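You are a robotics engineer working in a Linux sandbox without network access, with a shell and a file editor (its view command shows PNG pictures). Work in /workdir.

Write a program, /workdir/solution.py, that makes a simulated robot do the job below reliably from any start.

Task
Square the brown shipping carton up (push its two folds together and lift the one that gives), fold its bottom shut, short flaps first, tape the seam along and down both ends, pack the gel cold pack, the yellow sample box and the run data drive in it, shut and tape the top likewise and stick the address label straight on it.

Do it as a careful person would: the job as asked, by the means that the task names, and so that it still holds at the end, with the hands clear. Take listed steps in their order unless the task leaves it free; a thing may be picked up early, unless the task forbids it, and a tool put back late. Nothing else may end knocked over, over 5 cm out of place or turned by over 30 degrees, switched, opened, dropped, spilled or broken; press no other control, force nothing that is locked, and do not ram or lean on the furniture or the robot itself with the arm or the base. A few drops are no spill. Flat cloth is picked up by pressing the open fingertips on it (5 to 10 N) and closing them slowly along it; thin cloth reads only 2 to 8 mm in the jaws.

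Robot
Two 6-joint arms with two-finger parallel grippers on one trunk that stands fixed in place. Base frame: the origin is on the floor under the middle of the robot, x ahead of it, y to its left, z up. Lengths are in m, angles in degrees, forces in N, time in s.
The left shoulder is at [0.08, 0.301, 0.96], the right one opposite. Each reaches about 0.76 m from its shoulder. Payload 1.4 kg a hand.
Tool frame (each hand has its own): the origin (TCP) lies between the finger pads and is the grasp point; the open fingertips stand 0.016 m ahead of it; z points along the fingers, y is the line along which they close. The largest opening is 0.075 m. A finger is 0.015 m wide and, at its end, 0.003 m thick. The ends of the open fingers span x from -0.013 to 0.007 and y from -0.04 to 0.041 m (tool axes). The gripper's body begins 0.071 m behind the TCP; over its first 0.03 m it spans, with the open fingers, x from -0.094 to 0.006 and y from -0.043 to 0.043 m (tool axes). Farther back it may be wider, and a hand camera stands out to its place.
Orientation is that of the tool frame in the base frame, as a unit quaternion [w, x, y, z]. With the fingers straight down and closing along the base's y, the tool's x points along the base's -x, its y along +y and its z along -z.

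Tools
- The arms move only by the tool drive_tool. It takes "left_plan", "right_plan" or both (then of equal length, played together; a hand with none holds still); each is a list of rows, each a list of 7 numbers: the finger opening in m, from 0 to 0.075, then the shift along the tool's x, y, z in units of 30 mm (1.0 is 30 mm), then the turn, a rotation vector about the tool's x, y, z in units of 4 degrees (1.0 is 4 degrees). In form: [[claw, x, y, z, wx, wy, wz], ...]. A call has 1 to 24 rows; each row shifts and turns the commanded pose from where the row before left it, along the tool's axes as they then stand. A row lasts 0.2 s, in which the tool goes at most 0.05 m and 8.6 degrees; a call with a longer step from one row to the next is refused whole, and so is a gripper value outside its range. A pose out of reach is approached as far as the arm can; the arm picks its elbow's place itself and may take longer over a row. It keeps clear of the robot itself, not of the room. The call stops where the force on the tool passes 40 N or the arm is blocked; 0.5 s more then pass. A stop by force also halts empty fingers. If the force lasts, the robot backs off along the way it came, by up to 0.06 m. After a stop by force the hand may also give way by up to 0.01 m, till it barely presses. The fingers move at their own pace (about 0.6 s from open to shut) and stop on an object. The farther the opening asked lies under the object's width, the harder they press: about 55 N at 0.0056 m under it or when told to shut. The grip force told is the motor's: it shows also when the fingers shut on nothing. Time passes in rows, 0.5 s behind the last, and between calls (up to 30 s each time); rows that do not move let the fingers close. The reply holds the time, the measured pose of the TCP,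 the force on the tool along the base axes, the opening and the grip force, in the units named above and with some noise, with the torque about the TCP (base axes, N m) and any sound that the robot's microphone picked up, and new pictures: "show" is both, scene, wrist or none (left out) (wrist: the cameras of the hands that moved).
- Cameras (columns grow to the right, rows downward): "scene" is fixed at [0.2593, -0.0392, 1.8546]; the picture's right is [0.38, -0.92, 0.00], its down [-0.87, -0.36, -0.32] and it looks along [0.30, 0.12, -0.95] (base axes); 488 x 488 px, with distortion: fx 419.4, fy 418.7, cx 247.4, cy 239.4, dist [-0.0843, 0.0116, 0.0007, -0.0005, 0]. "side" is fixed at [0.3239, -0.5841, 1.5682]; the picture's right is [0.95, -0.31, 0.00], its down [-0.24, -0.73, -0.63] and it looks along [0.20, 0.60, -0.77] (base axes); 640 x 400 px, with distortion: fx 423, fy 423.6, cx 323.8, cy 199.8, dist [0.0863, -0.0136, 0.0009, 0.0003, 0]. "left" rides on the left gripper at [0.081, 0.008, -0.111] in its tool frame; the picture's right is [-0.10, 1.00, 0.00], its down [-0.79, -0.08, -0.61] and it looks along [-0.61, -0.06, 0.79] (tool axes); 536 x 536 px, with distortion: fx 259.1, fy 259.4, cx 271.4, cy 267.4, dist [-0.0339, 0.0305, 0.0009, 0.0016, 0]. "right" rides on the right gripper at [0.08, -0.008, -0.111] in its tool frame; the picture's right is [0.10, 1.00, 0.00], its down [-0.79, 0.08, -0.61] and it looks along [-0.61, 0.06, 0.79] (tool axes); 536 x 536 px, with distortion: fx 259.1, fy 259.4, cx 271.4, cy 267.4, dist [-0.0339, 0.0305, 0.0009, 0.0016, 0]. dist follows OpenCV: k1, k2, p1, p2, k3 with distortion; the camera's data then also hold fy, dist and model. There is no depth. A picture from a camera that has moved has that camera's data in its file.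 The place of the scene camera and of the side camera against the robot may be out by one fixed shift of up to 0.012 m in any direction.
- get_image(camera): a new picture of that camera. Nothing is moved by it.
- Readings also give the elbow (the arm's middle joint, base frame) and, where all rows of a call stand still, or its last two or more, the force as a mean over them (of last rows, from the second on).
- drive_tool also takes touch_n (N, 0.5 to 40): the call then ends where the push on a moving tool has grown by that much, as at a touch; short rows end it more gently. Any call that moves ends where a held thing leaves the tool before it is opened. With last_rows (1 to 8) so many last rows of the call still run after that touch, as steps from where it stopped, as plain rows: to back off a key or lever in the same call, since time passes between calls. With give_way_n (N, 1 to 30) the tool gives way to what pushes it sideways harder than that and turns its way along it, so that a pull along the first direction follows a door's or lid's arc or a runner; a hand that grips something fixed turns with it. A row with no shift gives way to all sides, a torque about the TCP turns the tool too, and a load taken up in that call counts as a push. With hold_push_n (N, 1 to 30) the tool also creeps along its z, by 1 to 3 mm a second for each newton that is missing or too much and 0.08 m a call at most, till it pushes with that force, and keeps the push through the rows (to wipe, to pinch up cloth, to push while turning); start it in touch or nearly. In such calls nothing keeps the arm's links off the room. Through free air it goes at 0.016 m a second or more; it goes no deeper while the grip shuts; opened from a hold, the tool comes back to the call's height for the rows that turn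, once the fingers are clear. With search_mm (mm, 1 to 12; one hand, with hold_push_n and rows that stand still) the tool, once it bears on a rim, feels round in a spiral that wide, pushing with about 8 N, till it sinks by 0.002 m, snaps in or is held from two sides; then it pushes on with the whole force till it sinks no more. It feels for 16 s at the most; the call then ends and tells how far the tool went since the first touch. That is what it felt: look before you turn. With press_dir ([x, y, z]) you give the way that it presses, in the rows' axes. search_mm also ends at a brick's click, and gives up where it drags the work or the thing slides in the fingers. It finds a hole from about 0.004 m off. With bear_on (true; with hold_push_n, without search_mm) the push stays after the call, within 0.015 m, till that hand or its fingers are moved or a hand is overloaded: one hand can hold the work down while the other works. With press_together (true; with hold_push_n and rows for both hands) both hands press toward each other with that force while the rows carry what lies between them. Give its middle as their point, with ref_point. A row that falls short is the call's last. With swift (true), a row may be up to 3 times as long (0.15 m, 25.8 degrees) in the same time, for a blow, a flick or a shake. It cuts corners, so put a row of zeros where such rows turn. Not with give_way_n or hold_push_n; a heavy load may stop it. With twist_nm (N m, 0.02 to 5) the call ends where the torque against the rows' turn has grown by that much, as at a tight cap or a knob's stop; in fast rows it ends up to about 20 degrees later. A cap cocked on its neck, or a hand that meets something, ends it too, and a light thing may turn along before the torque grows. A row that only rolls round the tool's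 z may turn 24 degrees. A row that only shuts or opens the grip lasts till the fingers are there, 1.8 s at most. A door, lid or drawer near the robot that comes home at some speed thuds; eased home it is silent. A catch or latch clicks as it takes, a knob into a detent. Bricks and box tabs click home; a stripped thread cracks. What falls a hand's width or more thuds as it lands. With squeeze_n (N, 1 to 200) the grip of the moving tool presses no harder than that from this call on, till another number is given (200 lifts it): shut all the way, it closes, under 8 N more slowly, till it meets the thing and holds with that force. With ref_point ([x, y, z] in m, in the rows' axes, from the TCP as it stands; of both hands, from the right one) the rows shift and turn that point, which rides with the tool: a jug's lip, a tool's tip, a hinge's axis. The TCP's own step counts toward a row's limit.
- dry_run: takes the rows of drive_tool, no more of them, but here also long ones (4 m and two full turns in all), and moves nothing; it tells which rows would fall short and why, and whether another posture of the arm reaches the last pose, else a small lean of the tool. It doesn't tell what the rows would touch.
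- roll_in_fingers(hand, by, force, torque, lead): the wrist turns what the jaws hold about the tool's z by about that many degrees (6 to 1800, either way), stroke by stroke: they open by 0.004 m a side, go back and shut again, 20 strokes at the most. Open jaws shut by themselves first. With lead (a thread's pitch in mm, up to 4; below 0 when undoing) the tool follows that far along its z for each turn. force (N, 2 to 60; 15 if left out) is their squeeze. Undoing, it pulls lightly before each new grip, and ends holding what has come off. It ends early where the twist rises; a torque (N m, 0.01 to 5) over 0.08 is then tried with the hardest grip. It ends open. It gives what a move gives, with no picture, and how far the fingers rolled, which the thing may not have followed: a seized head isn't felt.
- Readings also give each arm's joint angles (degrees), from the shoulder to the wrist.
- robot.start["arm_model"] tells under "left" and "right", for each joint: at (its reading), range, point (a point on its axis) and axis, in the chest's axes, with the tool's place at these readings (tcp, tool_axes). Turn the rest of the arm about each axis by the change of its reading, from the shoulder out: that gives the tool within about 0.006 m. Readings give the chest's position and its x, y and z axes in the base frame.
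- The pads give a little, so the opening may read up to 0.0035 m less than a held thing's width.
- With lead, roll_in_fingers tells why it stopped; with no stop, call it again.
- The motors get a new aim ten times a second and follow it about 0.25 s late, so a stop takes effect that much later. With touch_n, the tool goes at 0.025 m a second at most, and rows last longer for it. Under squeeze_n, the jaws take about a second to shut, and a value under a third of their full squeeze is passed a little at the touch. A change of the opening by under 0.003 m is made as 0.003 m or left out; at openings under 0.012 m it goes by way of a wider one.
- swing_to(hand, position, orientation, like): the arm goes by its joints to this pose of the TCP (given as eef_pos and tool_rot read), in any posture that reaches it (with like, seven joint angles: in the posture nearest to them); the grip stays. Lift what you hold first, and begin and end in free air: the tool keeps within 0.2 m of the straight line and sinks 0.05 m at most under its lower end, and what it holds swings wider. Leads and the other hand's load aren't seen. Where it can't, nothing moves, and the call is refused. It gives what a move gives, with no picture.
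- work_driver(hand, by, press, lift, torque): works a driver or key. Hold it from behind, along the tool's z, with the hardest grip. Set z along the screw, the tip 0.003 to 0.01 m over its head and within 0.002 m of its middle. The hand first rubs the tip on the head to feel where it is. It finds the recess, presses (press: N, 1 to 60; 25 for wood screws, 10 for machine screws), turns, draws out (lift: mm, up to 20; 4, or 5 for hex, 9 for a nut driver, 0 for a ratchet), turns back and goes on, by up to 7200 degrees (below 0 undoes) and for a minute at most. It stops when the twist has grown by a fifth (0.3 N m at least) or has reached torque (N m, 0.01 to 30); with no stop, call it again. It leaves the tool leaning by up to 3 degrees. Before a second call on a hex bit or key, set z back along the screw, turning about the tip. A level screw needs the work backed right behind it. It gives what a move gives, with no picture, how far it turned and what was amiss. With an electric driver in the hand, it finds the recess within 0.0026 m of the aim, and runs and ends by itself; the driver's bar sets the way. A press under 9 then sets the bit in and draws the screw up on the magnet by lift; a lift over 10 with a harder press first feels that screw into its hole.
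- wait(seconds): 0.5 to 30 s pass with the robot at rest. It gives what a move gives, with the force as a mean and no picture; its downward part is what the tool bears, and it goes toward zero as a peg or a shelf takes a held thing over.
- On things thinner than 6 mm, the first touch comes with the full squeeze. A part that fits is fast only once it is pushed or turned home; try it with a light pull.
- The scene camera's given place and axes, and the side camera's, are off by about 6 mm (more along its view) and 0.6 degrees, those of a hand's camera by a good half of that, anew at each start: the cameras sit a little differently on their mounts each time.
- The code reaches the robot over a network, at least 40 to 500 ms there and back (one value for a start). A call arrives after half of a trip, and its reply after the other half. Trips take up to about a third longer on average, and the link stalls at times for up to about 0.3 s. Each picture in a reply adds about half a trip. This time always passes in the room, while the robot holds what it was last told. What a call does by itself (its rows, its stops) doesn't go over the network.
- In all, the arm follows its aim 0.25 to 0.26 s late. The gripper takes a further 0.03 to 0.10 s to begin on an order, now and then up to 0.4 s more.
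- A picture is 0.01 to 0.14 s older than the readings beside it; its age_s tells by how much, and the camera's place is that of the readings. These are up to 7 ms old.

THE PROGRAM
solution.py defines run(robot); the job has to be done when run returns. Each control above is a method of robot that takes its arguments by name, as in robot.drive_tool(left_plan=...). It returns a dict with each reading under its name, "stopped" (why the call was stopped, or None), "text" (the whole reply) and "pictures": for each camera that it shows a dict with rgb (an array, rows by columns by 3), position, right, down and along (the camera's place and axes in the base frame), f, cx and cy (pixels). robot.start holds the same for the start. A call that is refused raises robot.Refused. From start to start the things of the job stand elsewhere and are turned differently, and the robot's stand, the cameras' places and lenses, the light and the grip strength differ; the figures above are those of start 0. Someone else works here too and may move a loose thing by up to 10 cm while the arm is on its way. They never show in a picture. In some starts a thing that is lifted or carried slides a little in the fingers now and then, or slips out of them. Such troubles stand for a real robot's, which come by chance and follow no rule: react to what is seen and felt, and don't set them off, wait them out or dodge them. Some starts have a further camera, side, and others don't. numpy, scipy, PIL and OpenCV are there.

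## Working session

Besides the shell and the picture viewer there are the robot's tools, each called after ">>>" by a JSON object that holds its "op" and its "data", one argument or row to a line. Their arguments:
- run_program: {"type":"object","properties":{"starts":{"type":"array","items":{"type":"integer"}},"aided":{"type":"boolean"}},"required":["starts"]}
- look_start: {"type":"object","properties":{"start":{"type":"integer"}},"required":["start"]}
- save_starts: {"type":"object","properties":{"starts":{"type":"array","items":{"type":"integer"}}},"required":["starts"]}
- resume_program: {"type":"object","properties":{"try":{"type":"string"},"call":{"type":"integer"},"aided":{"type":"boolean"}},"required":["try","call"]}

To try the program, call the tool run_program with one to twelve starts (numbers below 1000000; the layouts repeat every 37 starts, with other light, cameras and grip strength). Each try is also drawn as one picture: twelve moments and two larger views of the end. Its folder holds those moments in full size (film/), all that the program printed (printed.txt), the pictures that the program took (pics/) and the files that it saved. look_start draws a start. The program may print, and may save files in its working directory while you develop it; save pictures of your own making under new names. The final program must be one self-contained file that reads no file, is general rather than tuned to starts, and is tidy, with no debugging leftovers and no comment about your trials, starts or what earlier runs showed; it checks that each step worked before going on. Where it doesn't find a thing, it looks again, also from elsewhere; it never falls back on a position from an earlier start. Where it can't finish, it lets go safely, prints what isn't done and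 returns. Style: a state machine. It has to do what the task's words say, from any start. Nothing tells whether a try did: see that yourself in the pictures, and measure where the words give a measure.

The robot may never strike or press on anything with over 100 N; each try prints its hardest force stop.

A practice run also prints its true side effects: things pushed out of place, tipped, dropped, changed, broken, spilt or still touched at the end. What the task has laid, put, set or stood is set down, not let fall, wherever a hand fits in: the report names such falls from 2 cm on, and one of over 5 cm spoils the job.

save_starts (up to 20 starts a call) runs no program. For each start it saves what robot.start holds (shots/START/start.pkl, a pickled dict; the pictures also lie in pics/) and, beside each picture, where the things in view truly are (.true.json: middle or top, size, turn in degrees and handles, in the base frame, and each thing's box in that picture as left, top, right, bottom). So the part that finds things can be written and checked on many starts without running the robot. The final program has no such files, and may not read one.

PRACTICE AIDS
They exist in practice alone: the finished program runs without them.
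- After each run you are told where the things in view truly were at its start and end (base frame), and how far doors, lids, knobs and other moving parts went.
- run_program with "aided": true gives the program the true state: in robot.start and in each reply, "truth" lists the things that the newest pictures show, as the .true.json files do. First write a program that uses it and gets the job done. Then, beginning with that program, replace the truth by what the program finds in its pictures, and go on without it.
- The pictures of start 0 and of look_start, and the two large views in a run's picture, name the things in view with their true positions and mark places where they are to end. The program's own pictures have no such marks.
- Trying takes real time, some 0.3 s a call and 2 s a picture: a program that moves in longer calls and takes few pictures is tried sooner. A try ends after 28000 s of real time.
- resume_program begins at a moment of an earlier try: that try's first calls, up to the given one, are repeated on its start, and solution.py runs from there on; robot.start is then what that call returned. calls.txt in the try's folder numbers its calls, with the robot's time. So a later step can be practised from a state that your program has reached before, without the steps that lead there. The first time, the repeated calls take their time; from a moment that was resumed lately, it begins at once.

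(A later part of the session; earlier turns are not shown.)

>>> {"op": "run_program", "data": {
  "starts": [282,260,261,262,263,265,266,268,269,270,271,272]
}}

```text
start 282: the program ran to its end; ended at 1219 s after 772 calls; force stops 0; side effects: none; picture: runs/102_start282/film.png
truly, at the start (base frame, m): brown shipping carton middle [0.366, 0.08, 0.742], turned -110.0 degrees; gel cold pack middle [0.444, 0.504, 0.757], turned 177.0 degrees; brown shipping carton inside top [0.324, 0.095, 0.828], turned -110.0 degrees; yellow sample box middle [0.428, 0.414, 0.765], turned 173.0 degrees; run data drive middle [0.412, 0.323, 0.754], turned 169.0 degrees; address label middle [0.328, -0.468, 0.821], turned -94.0 degrees; brown shipping carton back bottom flap middle [0.22, -0.048, 0.752], turned to 0.0 degrees (shut 90.0, open 0.0); brown shipping carton back wall middle [0.308, -0.08, 0.752], turned to 178.0 degrees (shut 90.0, open 0.0); brown shipping carton back top flap middle [0.397, -0.112, 0.752], turned to 0.0 degrees (shut 90.0, open 0.0); brown shipping carton front bottom flap middle [0.278, 0.112, 0.742], turned to 0.0 degrees (shut 90.0, open 0.0); brown shipping carton left bottom flap middle [0.293, 0.144, 0.749], turned to 0.0 degrees (shut 90.0, open 0.0); brown shipping carton left wall middle [0.378, 0.113, 0.749], turned to 2.0 degrees (shut 90.0, open 0.0); brown shipping carton front top flap middle [0.454, 0.048, 0.742], turned to 0.0 degrees (shut 90.0, open 0.0); brown shipping carton left top flap middle [0.463, 0.082, 0.749], turned to 0.0 degrees (shut 90.0, open 0.0); outgoing goods board middle [0.428, 0.414, 0.742], turned 170.0 degrees; blue tape gun middle [0.383, -0.318, 0.774], turned 6.0 degrees
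truly, at the end (base frame, m): brown shipping carton middle [0.46, 0.058, 0.792], turned -40.0 degrees; address label middle [0.379, -0.041, 0.845], turned 51.0 degrees; label feeder middle [0.357, -0.481, 0.782], turned -92.0 degrees; packing tool board middle [0.389, -0.407, 0.742], turned -93.0 degrees; outgoing goods board middle [0.428, 0.414, 0.742], turned 170.0 degrees; blue tape gun middle [0.404, -0.325, 0.774], turned 7.0 degrees
truly, parts that move: brown shipping carton back bottom flap turns from 90 (shut) to 0 (open) degrees: 0 at the start, -8.9 to 90.3 on the way, 90 at the end; brown shipping carton back wall turns from 90 (shut) to 0 (open) degrees: 178 at the start, 45 to 178 on the way, 92.3 at the end; brown shipping carton back top flap turns from 90 (shut) to 0 (open) degrees: 0 at the start, 0 to 90.3 on the way, 90.2 at the end; brown shipping carton front bottom flap turns from 90 (shut) to 0 (open) degrees: 0 at the start, 0 to 90.2 on the way, 90 at the end; brown shipping carton left bottom flap turns from 90 (shut) to 0 (open) degrees: 0 at the start, 0 to 154.3 on the way, 89.7 at the end; brown shipping carton left wall turns from 90 (shut) to 0 (open) degrees: 2 at the start, 2 to 127.4 on the way, 87.7 at the end; brown shipping carton front top flap turns from 90 (shut) to 0 (open) degrees: 0 at the start, -0.2 to 90.3 on the way, 90.2 at the end; brown shipping carton left top flap turns from 90 (shut) to 0 (open) degrees: 0 at the start, 0 to 156.1 on the way, 89.9 at the end
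The carton is packed, taped and labelled.

start 260: the program ran to its end; ended at 1501 s after 928 calls; force stops 0; side effects: none; picture: runs/102_start260/film.png
truly, at the start (base frame, m): brown shipping carton middle [0.466, 0.139, 0.742], turned -84.0 degrees; gel cold pack middle [0.367, 0.525, 0.757], turned -145.0 degrees; brown shipping carton inside top [0.422, 0.135, 0.828], turned -84.0 degrees; yellow sample box middle [0.41, 0.444, 0.765], turned -149.0 degrees; run data drive middle [0.454, 0.363, 0.754], turned -153.0 degrees; address label middle [0.5, -0.4, 0.821], turned -84.0 degrees; brown shipping carton back bottom flap middle [0.391, -0.04, 0.752], turned to 0.0 degrees (shut 90.0, open 0.0); brown shipping carton left bottom flap middle [0.373, 0.165, 0.749], turned to 0.0 degrees (shut 90.0, open 0.0); brown shipping carton front bottom flap middle [0.373, 0.129, 0.742], turned to 0.0 degrees (shut 90.0, open 0.0); brown shipping carton left wall middle [0.462, 0.174, 0.749], turned to 2.0 degrees (shut 90.0, open 0.0); brown shipping carton back wall middle [0.484, -0.029, 0.752], turned to 178.0 degrees (shut 90.0, open 0.0); outgoing goods board middle [0.41, 0.444, 0.742], turned -152.0 degrees; brown shipping carton left top flap middle [0.551, 0.184, 0.749], turned to 0.0 degrees (shut 90.0, open 0.0); brown shipping carton front top flap middle [0.559, 0.15, 0.742], turned to 0.0 degrees (shut 90.0, open 0.0); brown shipping carton back top flap middle [0.578, -0.019, 0.752], turned to 0.0 degrees (shut 90.0, open 0.0); blue tape gun middle [0.527, -0.242, 0.774], turned 16.0 degrees
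truly, at the end (base frame, m): brown shipping carton middle [0.518, 0.09, 0.792], turned -51.0 degrees; address label middle [0.415, 0.008, 0.845], turned 39.0 degrees; outgoing goods board middle [0.41, 0.446, 0.742], turned -152.0 degrees; label feeder middle [0.524, -0.399, 0.782], turned -82.0 degrees
truly, parts that move: brown shipping carton back bottom flap turns from 90 (shut) to 0 (open) degrees: 0 at the start, -8.5 to 90.2 on the way, 90 at the end; brown shipping carton left bottom flap turns from 90 (shut) to 0 (open) degrees: 0 at the start, 0 to 157.7 on the way, 89.7 at the end; brown shipping carton front bottom flap turns from 90 (shut) to 0 (open) degrees: 0 at the start, 0 to 90.3 on the way, 90 at the end; brown shipping carton left wall turns from 90 (shut) to 0 (open) degrees: 2 at the start, 2 to 135 on the way, 88.5 at the end; brown shipping carton back wall turns from 90 (shut) to 0 (open) degrees: 178 at the start, 45 to 178 on the way, 91.5 at the end; brown shipping carton left top flap turns from 90 (shut) to 0 (open) degrees: 0 at the start, -0.9 to 161.4 on the way, 93.7 at the end; brown shipping carton front top flap turns from 90 (shut) to 0 (open) degrees: 0 at the start, -0.6 to 90.3 on the way, 90.2 at the end; brown shipping carton back top flap turns from 90 (shut) to 0 (open) degrees: 0 at the start, -0.1 to 90.3 on the way, 90.2 at the end
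The carton is packed, taped and labelled.

start 261: the program ran to its end; ended at 1155 s after 783 calls; force stops 0; side effects: none; picture: runs/102_start261/film.png
truly, at the start (base frame, m): brown shipping carton middle [0.496, 0.121, 0.742], turned -92.0 degrees; gel cold pack middle [0.546, 0.343, 0.757], turned 4.0 degrees; brown shipping carton inside top [0.452, 0.123, 0.828], turned -92.0 degrees; yellow sample box middle [0.55, 0.435, 0.765], turned 1.0 degrees; run data drive middle [0.554, 0.527, 0.754], turned -3.0 degrees; address label middle [0.442, -0.393, 0.821], turned -90.0 degrees; brown shipping carton back bottom flap middle [0.396, -0.045, 0.752], turned to 0.0 degrees (shut 90.0, open 0.0); brown shipping carton right bottom flap middle [0.399, -0.08, 0.745], turned to -0.0 degrees (shut 90.0, open 0.0); brown shipping carton front bottom flap middle [0.402, 0.125, 0.742], turned to 0.0 degrees (shut 90.0, open 0.0); brown shipping carton back wall middle [0.49, -0.049, 0.752], turned to 178.0 degrees (shut 90.0, open 0.0); brown shipping carton right wall middle [0.489, -0.084, 0.745], turned to 2.0 degrees (shut 90.0, open 0.0); brown shipping carton left bottom flap middle [0.407, 0.16, 0.749], turned to 0.0 degrees (shut 90.0, open 0.0); brown shipping carton left wall middle [0.497, 0.156, 0.749], turned to 2.0 degrees (shut 90.0, open 0.0); blue tape gun middle [0.486, -0.24, 0.774], turned 10.0 degrees; brown shipping carton back top flap middle [0.584, -0.052, 0.752], turned to 0.0 degrees (shut 90.0, open 0.0); brown shipping carton front top flap middle [0.59, 0.118, 0.742], turned to 0.0 degrees (shut 90.0, open 0.0)
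truly, at the end (base frame, m): brown shipping carton middle [0.511, 0.08, 0.792], turned -59.0 degrees; address label middle [0.397, 0.013, 0.845], turned 32.0 degrees; label feeder middle [0.471, -0.397, 0.782], turned -91.0 degrees
truly, parts that move: brown shipping carton back bottom flap turns from 90 (shut) to 0 (open) degrees: 0 at the start, -7.8 to 90.3 on the way, 90 at the end; brown shipping carton right bottom flap turns from 90 (shut) to 0 (open) degrees: -0 at the start, -0 to 155.1 on the way, 89.7 at the end; brown shipping carton front bottom flap turns from 90 (shut) to 0 (open) degrees: 0 at the start, 0 to 90.3 on the way, 90 at the end; brown shipping carton back wall turns from 90 (shut) to 0 (open) degrees: 178 at the start, 45 to 178 on the way, 92.3 at the end; brown shipping carton right wall turns from 90 (shut) to 0 (open) degrees: 2 at the start, 2 to 135 on the way, 87.7 at the end; brown shipping carton left bottom flap turns from 90 (shut) to 0 (open) degrees: 0 at the start, 0 to 158 on the way, 89.7 at the end; brown shipping carton left wall turns from 90 (shut) to 0 (open) degrees: 2 at the start, 2 to 135 on the way, 87.7 at the end; brown shipping carton back top flap turns from 90 (shut) to 0 (open) degrees: 0 at the start, 0 to 90.3 on the way, 90.3 at the end
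The carton is packed, taped and labelled.

start 262: the program ran to its end; ended at 225 s after 120 calls; force stops 0; side effects: none; picture: runs/102_start262/film.png
truly, at the start (base frame, m): gel cold pack middle [0.426, 0.609, 0.757], turned -134.0 degrees; brown shipping carton inside top [0.444, 0.168, 0.828], turned -91.0 degrees; yellow sample box middle [0.485, 0.538, 0.765], turned -137.0 degrees; run data drive middle [0.544, 0.467, 0.754], turned -141.0 degrees; address label middle [0.391, -0.358, 0.821], turned -88.0 degrees; brown shipping carton back bottom flap middle [0.392, -0.001, 0.752], turned to 0.0 degrees (shut 90.0, open 0.0); brown shipping carton right bottom flap middle [0.396, -0.036, 0.745], turned to -0.0 degrees (shut 90.0, open 0.0); brown shipping carton front bottom flap middle [0.395, 0.169, 0.742], turned to 0.0 degrees (shut 90.0, open 0.0); brown shipping carton left bottom flap middle [0.399, 0.204, 0.749], turned to 0.0 degrees (shut 90.0, open 0.0); brown shipping carton back wall middle [0.486, -0.002, 0.752], turned to 178.0 degrees (shut 90.0, open 0.0); blue tape gun middle [0.43, -0.203, 0.774], turned 12.0 degrees; brown shipping carton left wall middle [0.489, 0.203, 0.749], turned to 2.0 degrees (shut 90.0, open 0.0); brown shipping carton back top flap middle [0.58, -0.004, 0.752], turned to 0.0 degrees (shut 90.0, open 0.0); outgoing goods board middle [0.485, 0.538, 0.742], turned -140.0 degrees; brown shipping carton front top flap middle [0.583, 0.166, 0.742], turned to 0.0 degrees (shut 90.0, open 0.0); brown shipping carton left top flap middle [0.579, 0.201, 0.749], turned to 0.0 degrees (shut 90.0, open 0.0)
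truly, at the end (base frame, m): brown shipping carton middle [0.489, 0.168, 0.742], turned -91.0 degrees; gel cold pack middle [0.426, 0.609, 0.757], turned -134.0 degrees; brown shipping carton inside top [0.444, 0.168, 0.828], turned -91.0 degrees; yellow sample box middle [0.485, 0.538, 0.765], turned -137.0 degrees; run data drive middle [0.544, 0.467, 0.754], turned -141.0 degrees; address label middle [0.391, -0.358, 0.821], turned -88.0 degrees; label feeder middle [0.417, -0.357, 0.782], turned -88.0 degrees; outgoing goods board middle [0.485, 0.538, 0.742], turned -140.0 degrees; packing tool board middle [0.443, -0.281, 0.742], turned -88.0 degrees; brown shipping carton left bottom flap middle [0.399, 0.204, 0.749], turned to 0.0 degrees (shut 90.0, open 0.0)
truly, parts that move: brown shipping carton back bottom flap turns from 90 (shut) to 0 (open) degrees: 0 at the start, 0 to 0 on the way, 0 at the end; brown shipping carton right bottom flap turns from 90 (shut) to 0 (open) degrees: -0 at the start, -0 to -0 on the way, -0 at the end; brown shipping carton front bottom flap turns from 90 (shut) to 0 (open) degrees: 0 at the start, 0 to 0 on the way, 0 at the end; brown shipping carton left bottom flap turns from 90 (shut) to 0 (open) degrees: 0 at the start, 0 to 0 on the way, 0 at the end; brown shipping carton back wall turns from 90 (shut) to 0 (open) degrees: 178 at the start, 178 to 178 on the way, 178 at the end; brown shipping carton left wall turns from 90 (shut) to 0 (open) degrees: 2 at the start, 2 to 2 on the way, 2 at the end; brown shipping carton back top flap turns from 90 (shut) to 0 (open) degrees: 0 at the start, 0 to 0 on the way, 0 at the end; brown shipping carton front top flap turns from 90 (shut) to 0 (open) degrees: 0 at the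 start, 0 to 0 on the way, 0 at the end
Stopped because the flat carton wasn't seen well enough. Not done: square the carton up, shut and tape its bottom, pack the gel cold pack, pack the yellow sample box, pack the run data drive, shut and tape its top, stick the label on.

start 263: the program ran to its end; ended at 1120 s after 783 calls; force stops 0; side effects: none; picture: runs/102_start263/film.png
truly, at the start (base frame, m): brown shipping carton middle [0.413, 0.067, 0.742], turned -55.0 degrees; gel cold pack middle [0.467, 0.517, 0.757], turned -168.0 degrees; brown shipping carton inside top [0.376, 0.041, 0.828], turned -55.0 degrees; yellow sample box middle [0.476, 0.425, 0.765], turned -171.0 degrees; run data drive middle [0.485, 0.333, 0.754], turned -175.0 degrees; address label middle [0.399, -0.475, 0.821], turned -84.0 degrees; brown shipping carton left bottom flap middle [0.319, 0.044, 0.749], turned to 0.0 degrees (shut 90.0, open 0.0); brown shipping carton front bottom flap middle [0.336, 0.013, 0.742], turned to 0.0 degrees (shut 90.0, open 0.0); brown shipping carton back bottom flap middle [0.434, -0.126, 0.752], turned to 0.0 degrees (shut 90.0, open 0.0); brown shipping carton left wall middle [0.392, 0.096, 0.749], turned to 2.0 degrees (shut 90.0, open 0.0); brown shipping carton right bottom flap middle [0.457, -0.152, 0.745], turned to -0.0 degrees (shut 90.0, open 0.0); brown shipping carton back wall middle [0.511, -0.072, 0.752], turned to 178.0 degrees (shut 90.0, open 0.0); blue tape gun middle [0.427, -0.317, 0.774], turned 16.0 degrees; brown shipping carton left top flap middle [0.466, 0.148, 0.749], turned to 0.0 degrees (shut 90.0, open 0.0); outgoing goods board middle [0.476, 0.425, 0.742], turned -174.0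 degrees; brown shipping carton front top flap middle [0.489, 0.121, 0.742], turned to 0.0 degrees (shut 90.0, open 0.0)
truly, at the end (base frame, m): brown shipping carton middle [0.524, 0.038, 0.792], turned -50.0 degrees; address label middle [0.431, -0.047, 0.845], turned 40.0 degrees; label feeder middle [0.425, -0.473, 0.782], turned -84.0 degrees; packing tool board middle [0.446, -0.395, 0.742], turned -84.0 degrees; outgoing goods board middle [0.476, 0.425, 0.742], turned -174.0 degrees; blue tape gun middle [0.43, -0.316, 0.774], turned 16.0 degrees
truly, parts that move: brown shipping carton left bottom flap turns from 90 (shut) to 0 (open) degrees: 0 at the start, 0 to 153 on the way, 89.8 at the end; brown shipping carton front bottom flap turns from 90 (shut) to 0 (open) degrees: 0 at the start, 0 to 90.3 on the way, 90.1 at the end; brown shipping carton back bottom flap turns from 90 (shut) to 0 (open) degrees: 0 at the start, -8.8 to 90.3 on the way, 90 at the end; brown shipping carton left wall turns from 90 (shut) to 0 (open) degrees: 2 at the start, 2 to 135 on the way, 88.2 at the end; brown shipping carton right bottom flap turns from 90 (shut) to 0 (open) degrees: -0 at the start, -0 to 153.9 on the way, 89.7 at the end; brown shipping carton back wall turns from 90 (shut) to 0 (open) degrees: 178 at the start, 45 to 178 on the way, 91.8 at the end; brown shipping carton left top flap turns from 90 (shut) to 0 (open) degrees: 0 at the start, 0 to 153.8 on the way, 89.9 at the end; brown shipping carton front top flap turns from 90 (shut) to 0 (open) degrees: 0 at the start, -1.4 to 90.3 on the way, 90.2 at the end
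The carton is packed, taped and labelled.

start 265: the program ran to its end; ended at 1390 s after 810 calls; force stops 0; side effects: none; picture: runs/102_start265/film.png
truly, at the start (base frame, m): brown shipping carton middle [0.485, 0.058, 0.742], turned -80.0 degrees; gel cold pack middle [0.526, 0.336, 0.757], turned 9.0 degrees; brown shipping carton inside top [0.441, 0.05, 0.828], turned -80.0 degrees; yellow sample box middle [0.523, 0.427, 0.765], turned 5.0 degrees; run data drive middle [0.519, 0.519, 0.754], turned 2.0 degrees; address label middle [0.533, -0.461, 0.821], turned -80.0 degrees; brown shipping carton back bottom flap middle [0.422, -0.126, 0.752], turned to 0.0 degrees (shut 90.0, open 0.0); brown shipping carton front bottom flap middle [0.392, 0.041, 0.742], turned to 0.0 degrees (shut 90.0, open 0.0); brown shipping carton left bottom flap middle [0.39, 0.076, 0.749], turned to 0.0 degrees (shut 90.0, open 0.0); brown shipping carton right bottom flap middle [0.432, -0.16, 0.745], turned to -0.0 degrees (shut 90.0, open 0.0); brown shipping carton back wall middle [0.515, -0.11, 0.752], turned to 178.0 degrees (shut 90.0, open 0.0); brown shipping carton left wall middle [0.478, 0.092, 0.749], turned to 2.0 degrees (shut 90.0, open 0.0); brown shipping carton right wall middle [0.521, -0.144, 0.745], turned to 2.0 degrees (shut 90.0, open 0.0); outgoing goods board middle [0.523, 0.427, 0.742], turned 2.0 degrees; brown shipping carton back top flap middle [0.607, -0.093, 0.752], turned to 0.0 degrees (shut 90.0, open 0.0); brown shipping carton front top flap middle [0.577, 0.074, 0.742], turned to 0.0 degrees (shut 90.0, open 0.0)
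truly, at the end (base frame, m): brown shipping carton middle [0.501, 0.094, 0.792], turned -45.0 degrees; address label middle [0.41, 0.005, 0.845], turned 46.0 degrees; outgoing goods board middle [0.523, 0.427, 0.742], turned 2.0 degrees; label feeder middle [0.559, -0.461, 0.782], turned -79.0 degrees
truly, parts that move: brown shipping carton back bottom flap turns from 90 (shut) to 0 (open) degrees: 0 at the start, -8.5 to 90.3 on the way, 90 at the end; brown shipping carton front bottom flap turns from 90 (shut) to 0 (open) degrees: 0 at the start, 0 to 90.3 on the way, 90 at the end; brown shipping carton left bottom flap turns from 90 (shut) to 0 (open) degrees: 0 at the start, 0 to 155.3 on the way, 89.7 at the end; brown shipping carton right bottom flap turns from 90 (shut) to 0 (open) degrees: -0 at the start, -0 to 158.2 on the way, 89.7 at the end; brown shipping carton back wall turns from 90 (shut) to 0 (open) degrees: 178 at the start, 45 to 178 on the way, 92.2 at the end; brown shipping carton left wall turns from 90 (shut) to 0 (open) degrees: 2 at the start, 2 to 126.4 on the way, 87.8 at the end; brown shipping carton right wall turns from 90 (shut) to 0 (open) degrees: 2 at the start, 2 to 135 on the way, 87.8 at the end; brown shipping carton back top flap turns from 90 (shut) to 0 (open) degrees: 0 at the start, 0 to 90.3 on the way, 90.2 at the end
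The carton is packed, taped and labelled.

start 266: the program ran to its end; ended at 969 s after 679 calls; force stops 0; side effects: none; picture: runs/102_start266/film.png
truly, at the start (base frame, m): brown shipping carton middle [0.466, 0.107, 0.742], turned -107.0 degrees; gel cold pack middle [0.536, 0.487, 0.757], turned 127.0 degrees; brown shipping carton inside top [0.424, 0.12, 0.828], turned -107.0 degrees; yellow sample box middle [0.456, 0.441, 0.765], turned 123.0 degrees; run data drive middle [0.376, 0.395, 0.754], turned 119.0 degrees; address label middle [0.391, -0.421, 0.821], turned -88.0 degrees; label feeder middle [0.417, -0.42, 0.782], turned -88.0 degrees; packing tool board middle [0.443, -0.344, 0.742], turned -88.0 degrees; blue tape gun middle [0.429, -0.265, 0.774], turned 12.0 degrees; brown shipping carton right wall middle [0.407, -0.09, 0.745], turned to 2.0 degrees (shut 90.0, open 0.0); brown shipping carton right bottom flap middle [0.321, -0.063, 0.745], turned to -0.0 degrees (shut 90.0, open 0.0); outgoing goods board middle [0.456, 0.441, 0.742], turned 120.0 degrees; brown shipping carton back wall middle [0.417, -0.056, 0.752], turned to 178.0 degrees (shut 90.0, open 0.0); brown shipping carton back bottom flap middle [0.327, -0.029, 0.752], turned to 0.0 degrees (shut 90.0, open 0.0); brown shipping carton back top flap middle [0.507, -0.083, 0.752], turned to 0.0 degrees (shut 90.0, open 0.0)
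truly, at the end (base frame, m): brown shipping carton middle [0.38, 0.093, 0.876], turned -11.0 degrees; gel cold pack middle [0.536, 0.487, 0.757], turned 127.0 degrees; brown shipping carton inside top [0.397, 0.178, 0.921], turned -11.0 degrees; yellow sample box middle [0.456, 0.441, 0.765], turned 123.0 degrees; run data drive middle [0.376, 0.395, 0.754], turned 119.0 degrees; address label middle [0.391, -0.421, 0.821], turned -88.0 degrees; label feeder middle [0.417, -0.42, 0.782], turned -88.0 degrees; brown shipping carton left wall middle [0.28, 0.201, 0.876], turned to 87.7 degrees (shut 90.0, open 0.0); brown shipping carton back bottom flap middle [0.415, 0.238, 0.963], turned to 33.2 degrees (shut 90.0, open 0.0); brown shipping carton left bottom flap middle [0.322, 0.191, 0.923], turned to 90.9 degrees (shut 90.0, open 0.0); brown shipping carton back wall middle [0.42, 0.261, 0.876], turned to 92.3 degrees (shut 90.0, open 0.0); outgoing goods board middle [0.456, 0.441, 0.742], turned 120.0 degrees; brown shipping carton left top flap middle [0.28, 0.201, 0.787], turned to 0.0 degrees (shut 90.0, open 0.0); packing tool board middle [0.443, -0.344, 0.742], turned -88.0 degrees; brown shipping carton back top flap middle [0.42, 0.26, 0.783], turned to 1.5 degrees (shut 90.0, open 0.0); blue tape gun middle [0.429, -0.265, 0.774], turned 12.0 degrees
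truly, parts that move: brown shipping carton right wall turns from 90 (shut) to 0 (open) degrees: 2 at the start, 2 to 135 on the way, 87.7 at the end; brown shipping carton right bottom flap turns from 90 (shut) to 0 (open) degrees: -0 at the start, -0 to 154.1 on the way, 88.7 at the end; brown shipping carton back wall turns from 90 (shut) to 0 (open) degrees: 178 at the start, 45 to 178 on the way, 92.3 at the end; brown shipping carton back bottom flap turns from 90 (shut) to 0 (open) degrees: 0 at the start, -24.5 to 63.3 on the way, 33.2 at the end; brown shipping carton back top flap turns from 90 (shut) to 0 (open) degrees: 0 at the start, 0 to 4.2 on the way, 1.5 at the end; brown shipping carton front bottom flap turns from 90 (shut) to 0 (open) degrees: 0 at the start, -7.2 to 15 on the way, 1.4 at the end; brown shipping carton left bottom flap turns from 90 (shut) to 0 (open) degrees: 0 at the start, 0 to 160.2 on the way, 90.9 at the end; brown shipping carton left wall turns from 90 (shut) to 0 (open) degrees: 2 at the start, 2 to 135 on the way, 87.7 at the end
Stopped because the step long_flaps didn't succeed. Not done: shut and tape its bottom, pack the gel cold pack, pack the yellow sample box, pack the run data drive, shut and tape its top, stick the label on.

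start 268: the program ran to its end; ended at 1190 s after 783 calls; force stops 0; side effects: none; picture: runs/102_start268/film.png
truly, at the start (base frame, m): brown shipping carton middle [0.45, -0.015, 0.742], turned -91.0 degrees; gel cold pack middle [0.51, 0.203, 0.757], turned 25.0 degrees; brown shipping carton inside top [0.406, -0.015, 0.828], turned -91.0 degrees; yellow sample box middle [0.481, 0.291, 0.765], turned 21.0 degrees; run data drive middle [0.453, 0.378, 0.754], turned 17.0 degrees; address label middle [0.33, -0.528, 0.821], turned -94.0 degrees; brown shipping carton front bottom flap middle [0.356, -0.014, 0.742], turned to 0.0 degrees (shut 90.0, open 0.0); brown shipping carton back bottom flap middle [0.353, -0.183, 0.752], turned to 0.0 degrees (shut 90.0, open 0.0); brown shipping carton left bottom flap middle [0.361, 0.021, 0.749], turned to 0.0 degrees (shut 90.0, open 0.0); brown shipping carton right bottom flap middle [0.356, -0.219, 0.745], turned to -0.0 degrees (shut 90.0, open 0.0); brown shipping carton back wall middle [0.447, -0.185, 0.752], turned to 178.0 degrees (shut 90.0, open 0.0); brown shipping carton left wall middle [0.451, 0.02, 0.749], turned to 2.0 degrees (shut 90.0, open 0.0); brown shipping carton front top flap middle [0.544, -0.017, 0.742], turned to 0.0 degrees (shut 90.0, open 0.0); brown shipping carton back top flap middle [0.541, -0.187, 0.752], turned to 0.0 degrees (shut 90.0, open 0.0); brown shipping carton left top flap middle [0.541, 0.018, 0.749], turned to 0.0 degrees (shut 90.0, open 0.0); blue tape gun middle [0.385, -0.378, 0.774], turned 6.0 degrees
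truly, at the end (base frame, m): brown shipping carton middle [0.514, 0.015, 0.792], turned -42.0 degrees; address label middle [0.425, -0.077, 0.845], turned 46.0 degrees; label feeder middle [0.36, -0.542, 0.782], turned -92.0 degrees; packing tool board middle [0.392, -0.467, 0.742], turned -93.0 degrees; blue tape gun middle [0.384, -0.377, 0.774], turned 7.0 degrees
truly, parts that move: brown shipping carton front bottom flap turns from 90 (shut) to 0 (open) degrees: 0 at the start, 0 to 90.3 on the way, 90 at the end; brown shipping carton back bottom flap turns from 90 (shut) to 0 (open) degrees: 0 at the start, -9.1 to 90.3 on the way, 90 at the end; brown shipping carton left bottom flap turns from 90 (shut) to 0 (open) degrees: 0 at the start, 0 to 153.4 on the way, 89.7 at the end; brown shipping carton right bottom flap turns from 90 (shut) to 0 (open) degrees: -0 at the start, -0 to 158 on the way, 89.7 at the end; brown shipping carton back wall turns from 90 (shut) to 0 (open) degrees: 178 at the start, 45 to 178 on the way, 91.4 at the end; brown shipping carton left wall turns from 90 (shut) to 0 (open) degrees: 2 at the start, 2 to 125.7 on the way, 88.6 at the end; brown shipping carton front top flap turns from 90 (shut) to 0 (open) degrees: 0 at the start, 0 to 90.3 on the way, 90.2 at the end; brown shipping carton back top flap turns from 90 (shut) to 0 (open) degrees: 0 at the start, -0.9 to 90.3 on the way, 90.2 at the end
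The carton is packed, taped and labelled.

start 269: the program ran to its end; ended at 1226 s after 734 calls; force stops 0; side effects: none; picture: runs/102_start269/film.png
truly, at the start (base frame, m): brown shipping carton middle [0.51, 0.068, 0.742], turned -92.0 degrees; gel cold pack middle [0.471, 0.462, 0.757], turned 176.0 degrees; brown shipping carton inside top [0.466, 0.069, 0.828], turned -92.0 degrees; yellow sample box middle [0.454, 0.372, 0.765], turned 173.0 degrees; run data drive middle [0.438, 0.281, 0.754], turned 169.0 degrees; address label middle [0.503, -0.495, 0.821], turned -87.0 degrees; brown shipping carton back bottom flap middle [0.412, -0.099, 0.752], turned to 0.0 degrees (shut 90.0, open 0.0); brown shipping carton right bottom flap middle [0.415, -0.134, 0.745], turned to -0.0 degrees (shut 90.0, open 0.0); brown shipping carton front bottom flap middle [0.417, 0.071, 0.742], turned to 0.0 degrees (shut 90.0, open 0.0); brown shipping carton left bottom flap middle [0.421, 0.106, 0.749], turned to 0.0 degrees (shut 90.0, open 0.0); brown shipping carton back wall middle [0.506, -0.102, 0.752], turned to 178.0 degrees (shut 90.0, open 0.0); brown shipping carton right wall middle [0.505, -0.137, 0.745], turned to 2.0 degrees (shut 90.0, open 0.0); outgoing goods board middle [0.454, 0.372, 0.742], turned 170.0 degrees; brown shipping carton left wall middle [0.511, 0.103, 0.749], turned to 2.0 degrees (shut 90.0, open 0.0); brown shipping carton back top flap middle [0.599, -0.104, 0.752], turned to 0.0 degrees (shut 90.0, open 0.0); brown shipping carton right top flap middle [0.594, -0.139, 0.745], turned to -0.0 degrees (shut 90.0, open 0.0)
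truly, at the end (base frame, m): brown shipping carton middle [0.538, 0.044, 0.792], turned -56.0 degrees; address label middle [0.427, -0.028, 0.845], turned 35.0 degrees; outgoing goods board middle [0.455, 0.374, 0.742], turned 170.0 degrees; label feeder middle [0.529, -0.495, 0.782], turned -87.0 degrees
truly, parts that move: brown shipping carton back bottom flap turns from 90 (shut) to 0 (open) degrees: 0 at the start, -8 to 90.3 on the way, 90 at the end; brown shipping carton right bottom flap turns from 90 (shut) to 0 (open) degrees: -0 at the start, -0 to 155.3 on the way, 89.7 at the end; brown shipping carton front bottom flap turns from 90 (shut) to 0 (open) degrees: 0 at the start, -1.5 to 90.3 on the way, 90 at the end; brown shipping carton left bottom flap turns from 90 (shut) to 0 (open) degrees: 0 at the start, 0 to 152.7 on the way, 89.7 at the end; brown shipping carton back wall turns from 90 (shut) to 0 (open) degrees: 178 at the start, 45 to 178 on the way, 92.2 at the end; brown shipping carton right wall turns from 90 (shut) to 0 (open) degrees: 2 at the start, 2 to 135 on the way, 87.8 at the end; brown shipping carton left wall turns from 90 (shut) to 0 (open) degrees: 2 at the start, 2 to 135 on the way, 87.8 at the end; brown shipping carton back top flap turns from 90 (shut) to 0 (open) degrees: 0 at the start, -0.1 to 90.3 on the way, 90.2 at the end
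The carton is packed, taped and labelled.

start 270: the program ran to its end; ended at 1294 s after 747 calls; force stops 0; side effects: none; picture: runs/102_start270/film.png
truly, at the start (base frame, m): brown shipping carton middle [0.512, -0.052, 0.742], turned -85.0 degrees; gel cold pack middle [0.627, 0.291, 0.757], turned 97.0 degrees; brown shipping carton inside top [0.468, -0.056, 0.828], turned -85.0 degrees; yellow sample box middle [0.535, 0.291, 0.765], turned 93.0 degrees; run data drive middle [0.443, 0.29, 0.754], turned 89.0 degrees; address label middle [0.408, -0.567, 0.821], turned -96.0 degrees; brown shipping carton left bottom flap middle [0.419, -0.026, 0.749], turned to 0.0 degrees (shut 90.0, open 0.0); brown shipping carton front bottom flap middle [0.419, -0.061, 0.742], turned to 0.0 degrees (shut 90.0, open 0.0); brown shipping carton back bottom flap middle [0.434, -0.23, 0.752], turned to 0.0 degrees (shut 90.0, open 0.0); brown shipping carton left wall middle [0.509, -0.017, 0.749], turned to 2.0 degrees (shut 90.0, open 0.0); brown shipping carton right bottom flap middle [0.441, -0.265, 0.745], turned to -0.0 degrees (shut 90.0, open 0.0); brown shipping carton back wall middle [0.528, -0.221, 0.752], turned to 178.0 degrees (shut 90.0, open 0.0); outgoing goods board middle [0.535, 0.291, 0.742], turned 90.0 degrees; brown shipping carton left top flap middle [0.598, -0.009, 0.749], turned to 0.0 degrees (shut 90.0, open 0.0); brown shipping carton front top flap middle [0.605, -0.044, 0.742], turned to 0.0 degrees (shut 90.0, open 0.0); blue tape gun middle [0.467, -0.418, 0.774], turned 4.0 degrees
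truly, at the end (base frame, m): brown shipping carton middle [0.536, 0.041, 0.792], turned -52.0 degrees; address label middle [0.423, -0.053, 0.845], turned 37.0 degrees; label feeder middle [0.436, -0.576, 0.782], turned -95.0 degrees; packing tool board middle [0.471, -0.5, 0.742], turned -95.0 degrees; blue tape gun middle [0.464, -0.418, 0.774], turned 5.0 degrees
truly, parts that move: brown shipping carton left bottom flap turns from 90 (shut) to 0 (open) degrees: 0 at the start, 0 to 153.7 on the way, 89.7 at the end; brown shipping carton front bottom flap turns from 90 (shut) to 0 (open) degrees: 0 at the start, 0 to 90.3 on the way, 90 at the end; brown shipping carton back bottom flap turns from 90 (shut) to 0 (open) degrees: 0 at the start, -8.6 to 90.3 on the way, 90 at the end; brown shipping carton left wall turns from 90 (shut) to 0 (open) degrees: 2 at the start, 2 to 135 on the way, 87.7 at the end; brown shipping carton right bottom flap turns from 90 (shut) to 0 (open) degrees: -0 at the start, -0 to 153.8 on the way, 89.7 at the end; brown shipping carton back wall turns from 90 (shut) to 0 (open) degrees: 178 at the start, 45 to 178 on the way, 92.3 at the end; brown shipping carton left top flap turns from 90 (shut) to 0 (open) degrees: 0 at the start, 0 to 154.5 on the way, 89.9 at the end; brown shipping carton front top flap turns from 90 (shut) to 0 (open) degrees: 0 at the start, -0.1 to 90.3 on the way, 90.2 at the end
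The carton is packed, taped and labelled.

start 271: the program ran to its end; ended at 1365 s after 899 calls; force stops 0; side effects: none; picture: runs/102_start271/film.png
truly, at the start (base frame, m): brown shipping carton middle [0.446, 0.044, 0.742], turned -96.0 degrees; gel cold pack middle [0.386, 0.306, 0.757], turned -87.0 degrees; brown shipping carton inside top [0.401, 0.048, 0.828], turned -96.0 degrees; yellow sample box middle [0.478, 0.301, 0.765], turned -90.0 degrees; run data drive middle [0.57, 0.296, 0.754], turned -94.0 degrees; address label middle [0.345, -0.465, 0.821], turned -99.0 degrees; brown shipping carton back bottom flap middle [0.336, -0.116, 0.752], turned to 0.0 degrees (shut 90.0, open 0.0); brown shipping carton back wall middle [0.429, -0.125, 0.752], turned to 178.0 degrees (shut 90.0, open 0.0); brown shipping carton front bottom flap middle [0.352, 0.053, 0.742], turned to 0.0 degrees (shut 90.0, open 0.0); brown shipping carton left bottom flap middle [0.359, 0.088, 0.749], turned to 0.0 degrees (shut 90.0, open 0.0); brown shipping carton left wall middle [0.449, 0.079, 0.749], turned to 2.0 degrees (shut 90.0, open 0.0); brown shipping carton back top flap middle [0.522, -0.134, 0.752], turned to 0.0 degrees (shut 90.0, open 0.0); blue tape gun middle [0.412, -0.32, 0.774], turned 1.0 degrees; brown shipping carton front top flap middle [0.539, 0.035, 0.742], turned to 0.0 degrees (shut 90.0, open 0.0); brown shipping carton left top flap middle [0.538, 0.07, 0.749], turned to 0.0 degrees (shut 90.0, open 0.0); outgoing goods board middle [0.478, 0.301, 0.742], turned -93.0 degrees
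truly, at the end (base frame, m): brown shipping carton middle [0.467, 0.085, 0.792], turned -45.0 degrees; address label middle [0.377, -0.009, 0.845], turned 43.0 degrees; label feeder middle [0.374, -0.474, 0.782], turned -100.0 degrees; packing tool board middle [0.411, -0.404, 0.742], turned -99.0 degrees; blue tape gun middle [0.412, -0.318, 0.774], turned 2.0 degrees
truly, parts that move: brown shipping carton back bottom flap turns from 90 (shut) to 0 (open) degrees: 0 at the start, -8.1 to 90.3 on the way, 90 at the end; brown shipping carton back wall turns from 90 (shut) to 0 (open) degrees: 178 at the start, 45 to 178 on the way, 92.3 at the end; brown shipping carton front bottom flap turns from 90 (shut) to 0 (open) degrees: 0 at the start, 0 to 90.3 on the way, 90 at the end; brown shipping carton left bottom flap turns from 90 (shut) to 0 (open) degrees: 0 at the start, 0 to 157.7 on the way, 89.8 at the end; brown shipping carton left wall turns from 90 (shut) to 0 (open) degrees: 2 at the start, 2 to 135 on the way, 87.7 at the end; brown shipping carton back top flap turns from 90 (shut) to 0 (open) degrees: 0 at the start, 0 to 90.3 on the way, 90.2 at the end; brown shipping carton front top flap turns from 90 (shut) to 0 (open) degrees: 0 at the start, 0 to 90.3 on the way, 90.2 at the end; brown shipping carton left top flap turns from 90 (shut) to 0 (open) degrees: 0 at the start, 0 to 157.6 on the way, 90 at the end
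The carton is packed, taped and labelled.

start 272: the program ran to its end; ended at 1111 s after 768 calls; force stops 0; side effects: none; picture: runs/102_start272/film.png
truly, at the start (base frame, m): brown shipping carton middle [0.381, 0.032, 0.742], turned -72.0 degrees; gel cold pack middle [0.509, 0.318, 0.757], turned 48.0 degrees; brown shipping carton inside top [0.339, 0.018, 0.828], turned -72.0 degrees; yellow sample box middle [0.448, 0.387, 0.765], turned 44.0 degrees; run data drive middle [0.388, 0.456, 0.754], turned 40.0 degrees; address label middle [0.375, -0.491, 0.821], turned -92.0 degrees; brown shipping carton back bottom flap middle [0.344, -0.158, 0.752], turned to 0.0 degrees (shut 90.0, open 0.0); brown shipping carton back wall middle [0.433, -0.13, 0.752], turned to 178.0 degrees (shut 90.0, open 0.0); brown shipping carton front bottom flap middle [0.292, 0.003, 0.742], turned to 0.0 degrees (shut 90.0, open 0.0); brown shipping carton left bottom flap middle [0.285, 0.038, 0.749], turned to 0.0 degrees (shut 90.0, open 0.0); brown shipping carton left wall middle [0.37, 0.065, 0.749], turned to 2.0 degrees (shut 90.0, open 0.0); brown shipping carton back top flap middle [0.522, -0.101, 0.752], turned to 0.0 degrees (shut 90.0, open 0.0); brown shipping carton front top flap middle [0.47, 0.061, 0.742], turned to 0.0 degrees (shut 90.0, open 0.0); brown shipping carton left top flap middle [0.456, 0.093, 0.749], turned to 0.0 degrees (shut 90.0, open 0.0); outgoing goods board middle [0.448, 0.387, 0.742], turned 41.0 degrees; blue tape gun middle [0.424, -0.338, 0.774], turned 8.0 degrees
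truly, at the end (base frame, m): brown shipping carton middle [0.503, 0.072, 0.792], turned -45.0 degrees; address label middle [0.405, -0.022, 0.845], turned 45.0 degrees; label feeder middle [0.402, -0.493, 0.782], turned -92.0 degrees; packing tool board middle [0.432, -0.418, 0.742], turned -92.0 degrees; outgoing goods board middle [0.448, 0.387, 0.742], turned 41.0 degrees; blue tape gun middle [0.418, -0.335, 0.774], turned 9.0 degrees
truly, parts that move: brown shipping carton back bottom flap turns from 90 (shut) to 0 (open) degrees: 0 at the start, -8.7 to 90.3 on the way, 90 at the end; brown shipping carton back wall turns from 90 (shut) to 0 (open) degrees: 178 at the start, 45 to 178 on the way, 90.5 at the end; brown shipping carton front bottom flap turns from 90 (shut) to 0 (open) degrees: 0 at the start, 0 to 90.3 on the way, 90 at the end; brown shipping carton left bottom flap turns from 90 (shut) to 0 (open) degrees: 0 at the start, 0 to 156.3 on the way, 89.7 at the end; brown shipping carton left wall turns from 90 (shut) to 0 (open) degrees: 2 at the start, 2 to 135 on the way, 89.5 at the end; brown shipping carton back top flap turns from 90 (shut) to 0 (open) degrees: 0 at the start, 0 to 90.3 on the way, 90.2 at the end; brown shipping carton front top flap turns from 90 (shut) to 0 (open) degrees: 0 at the start, 0 to 90.3 on the way, 90.2 at the end; brown shipping carton left top flap turns from 90 (shut) to 0 (open) degrees: 0 at the start, 0 to 155.2 on the way, 89.9 at the end
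The carton is packed, taped and labelled.
```

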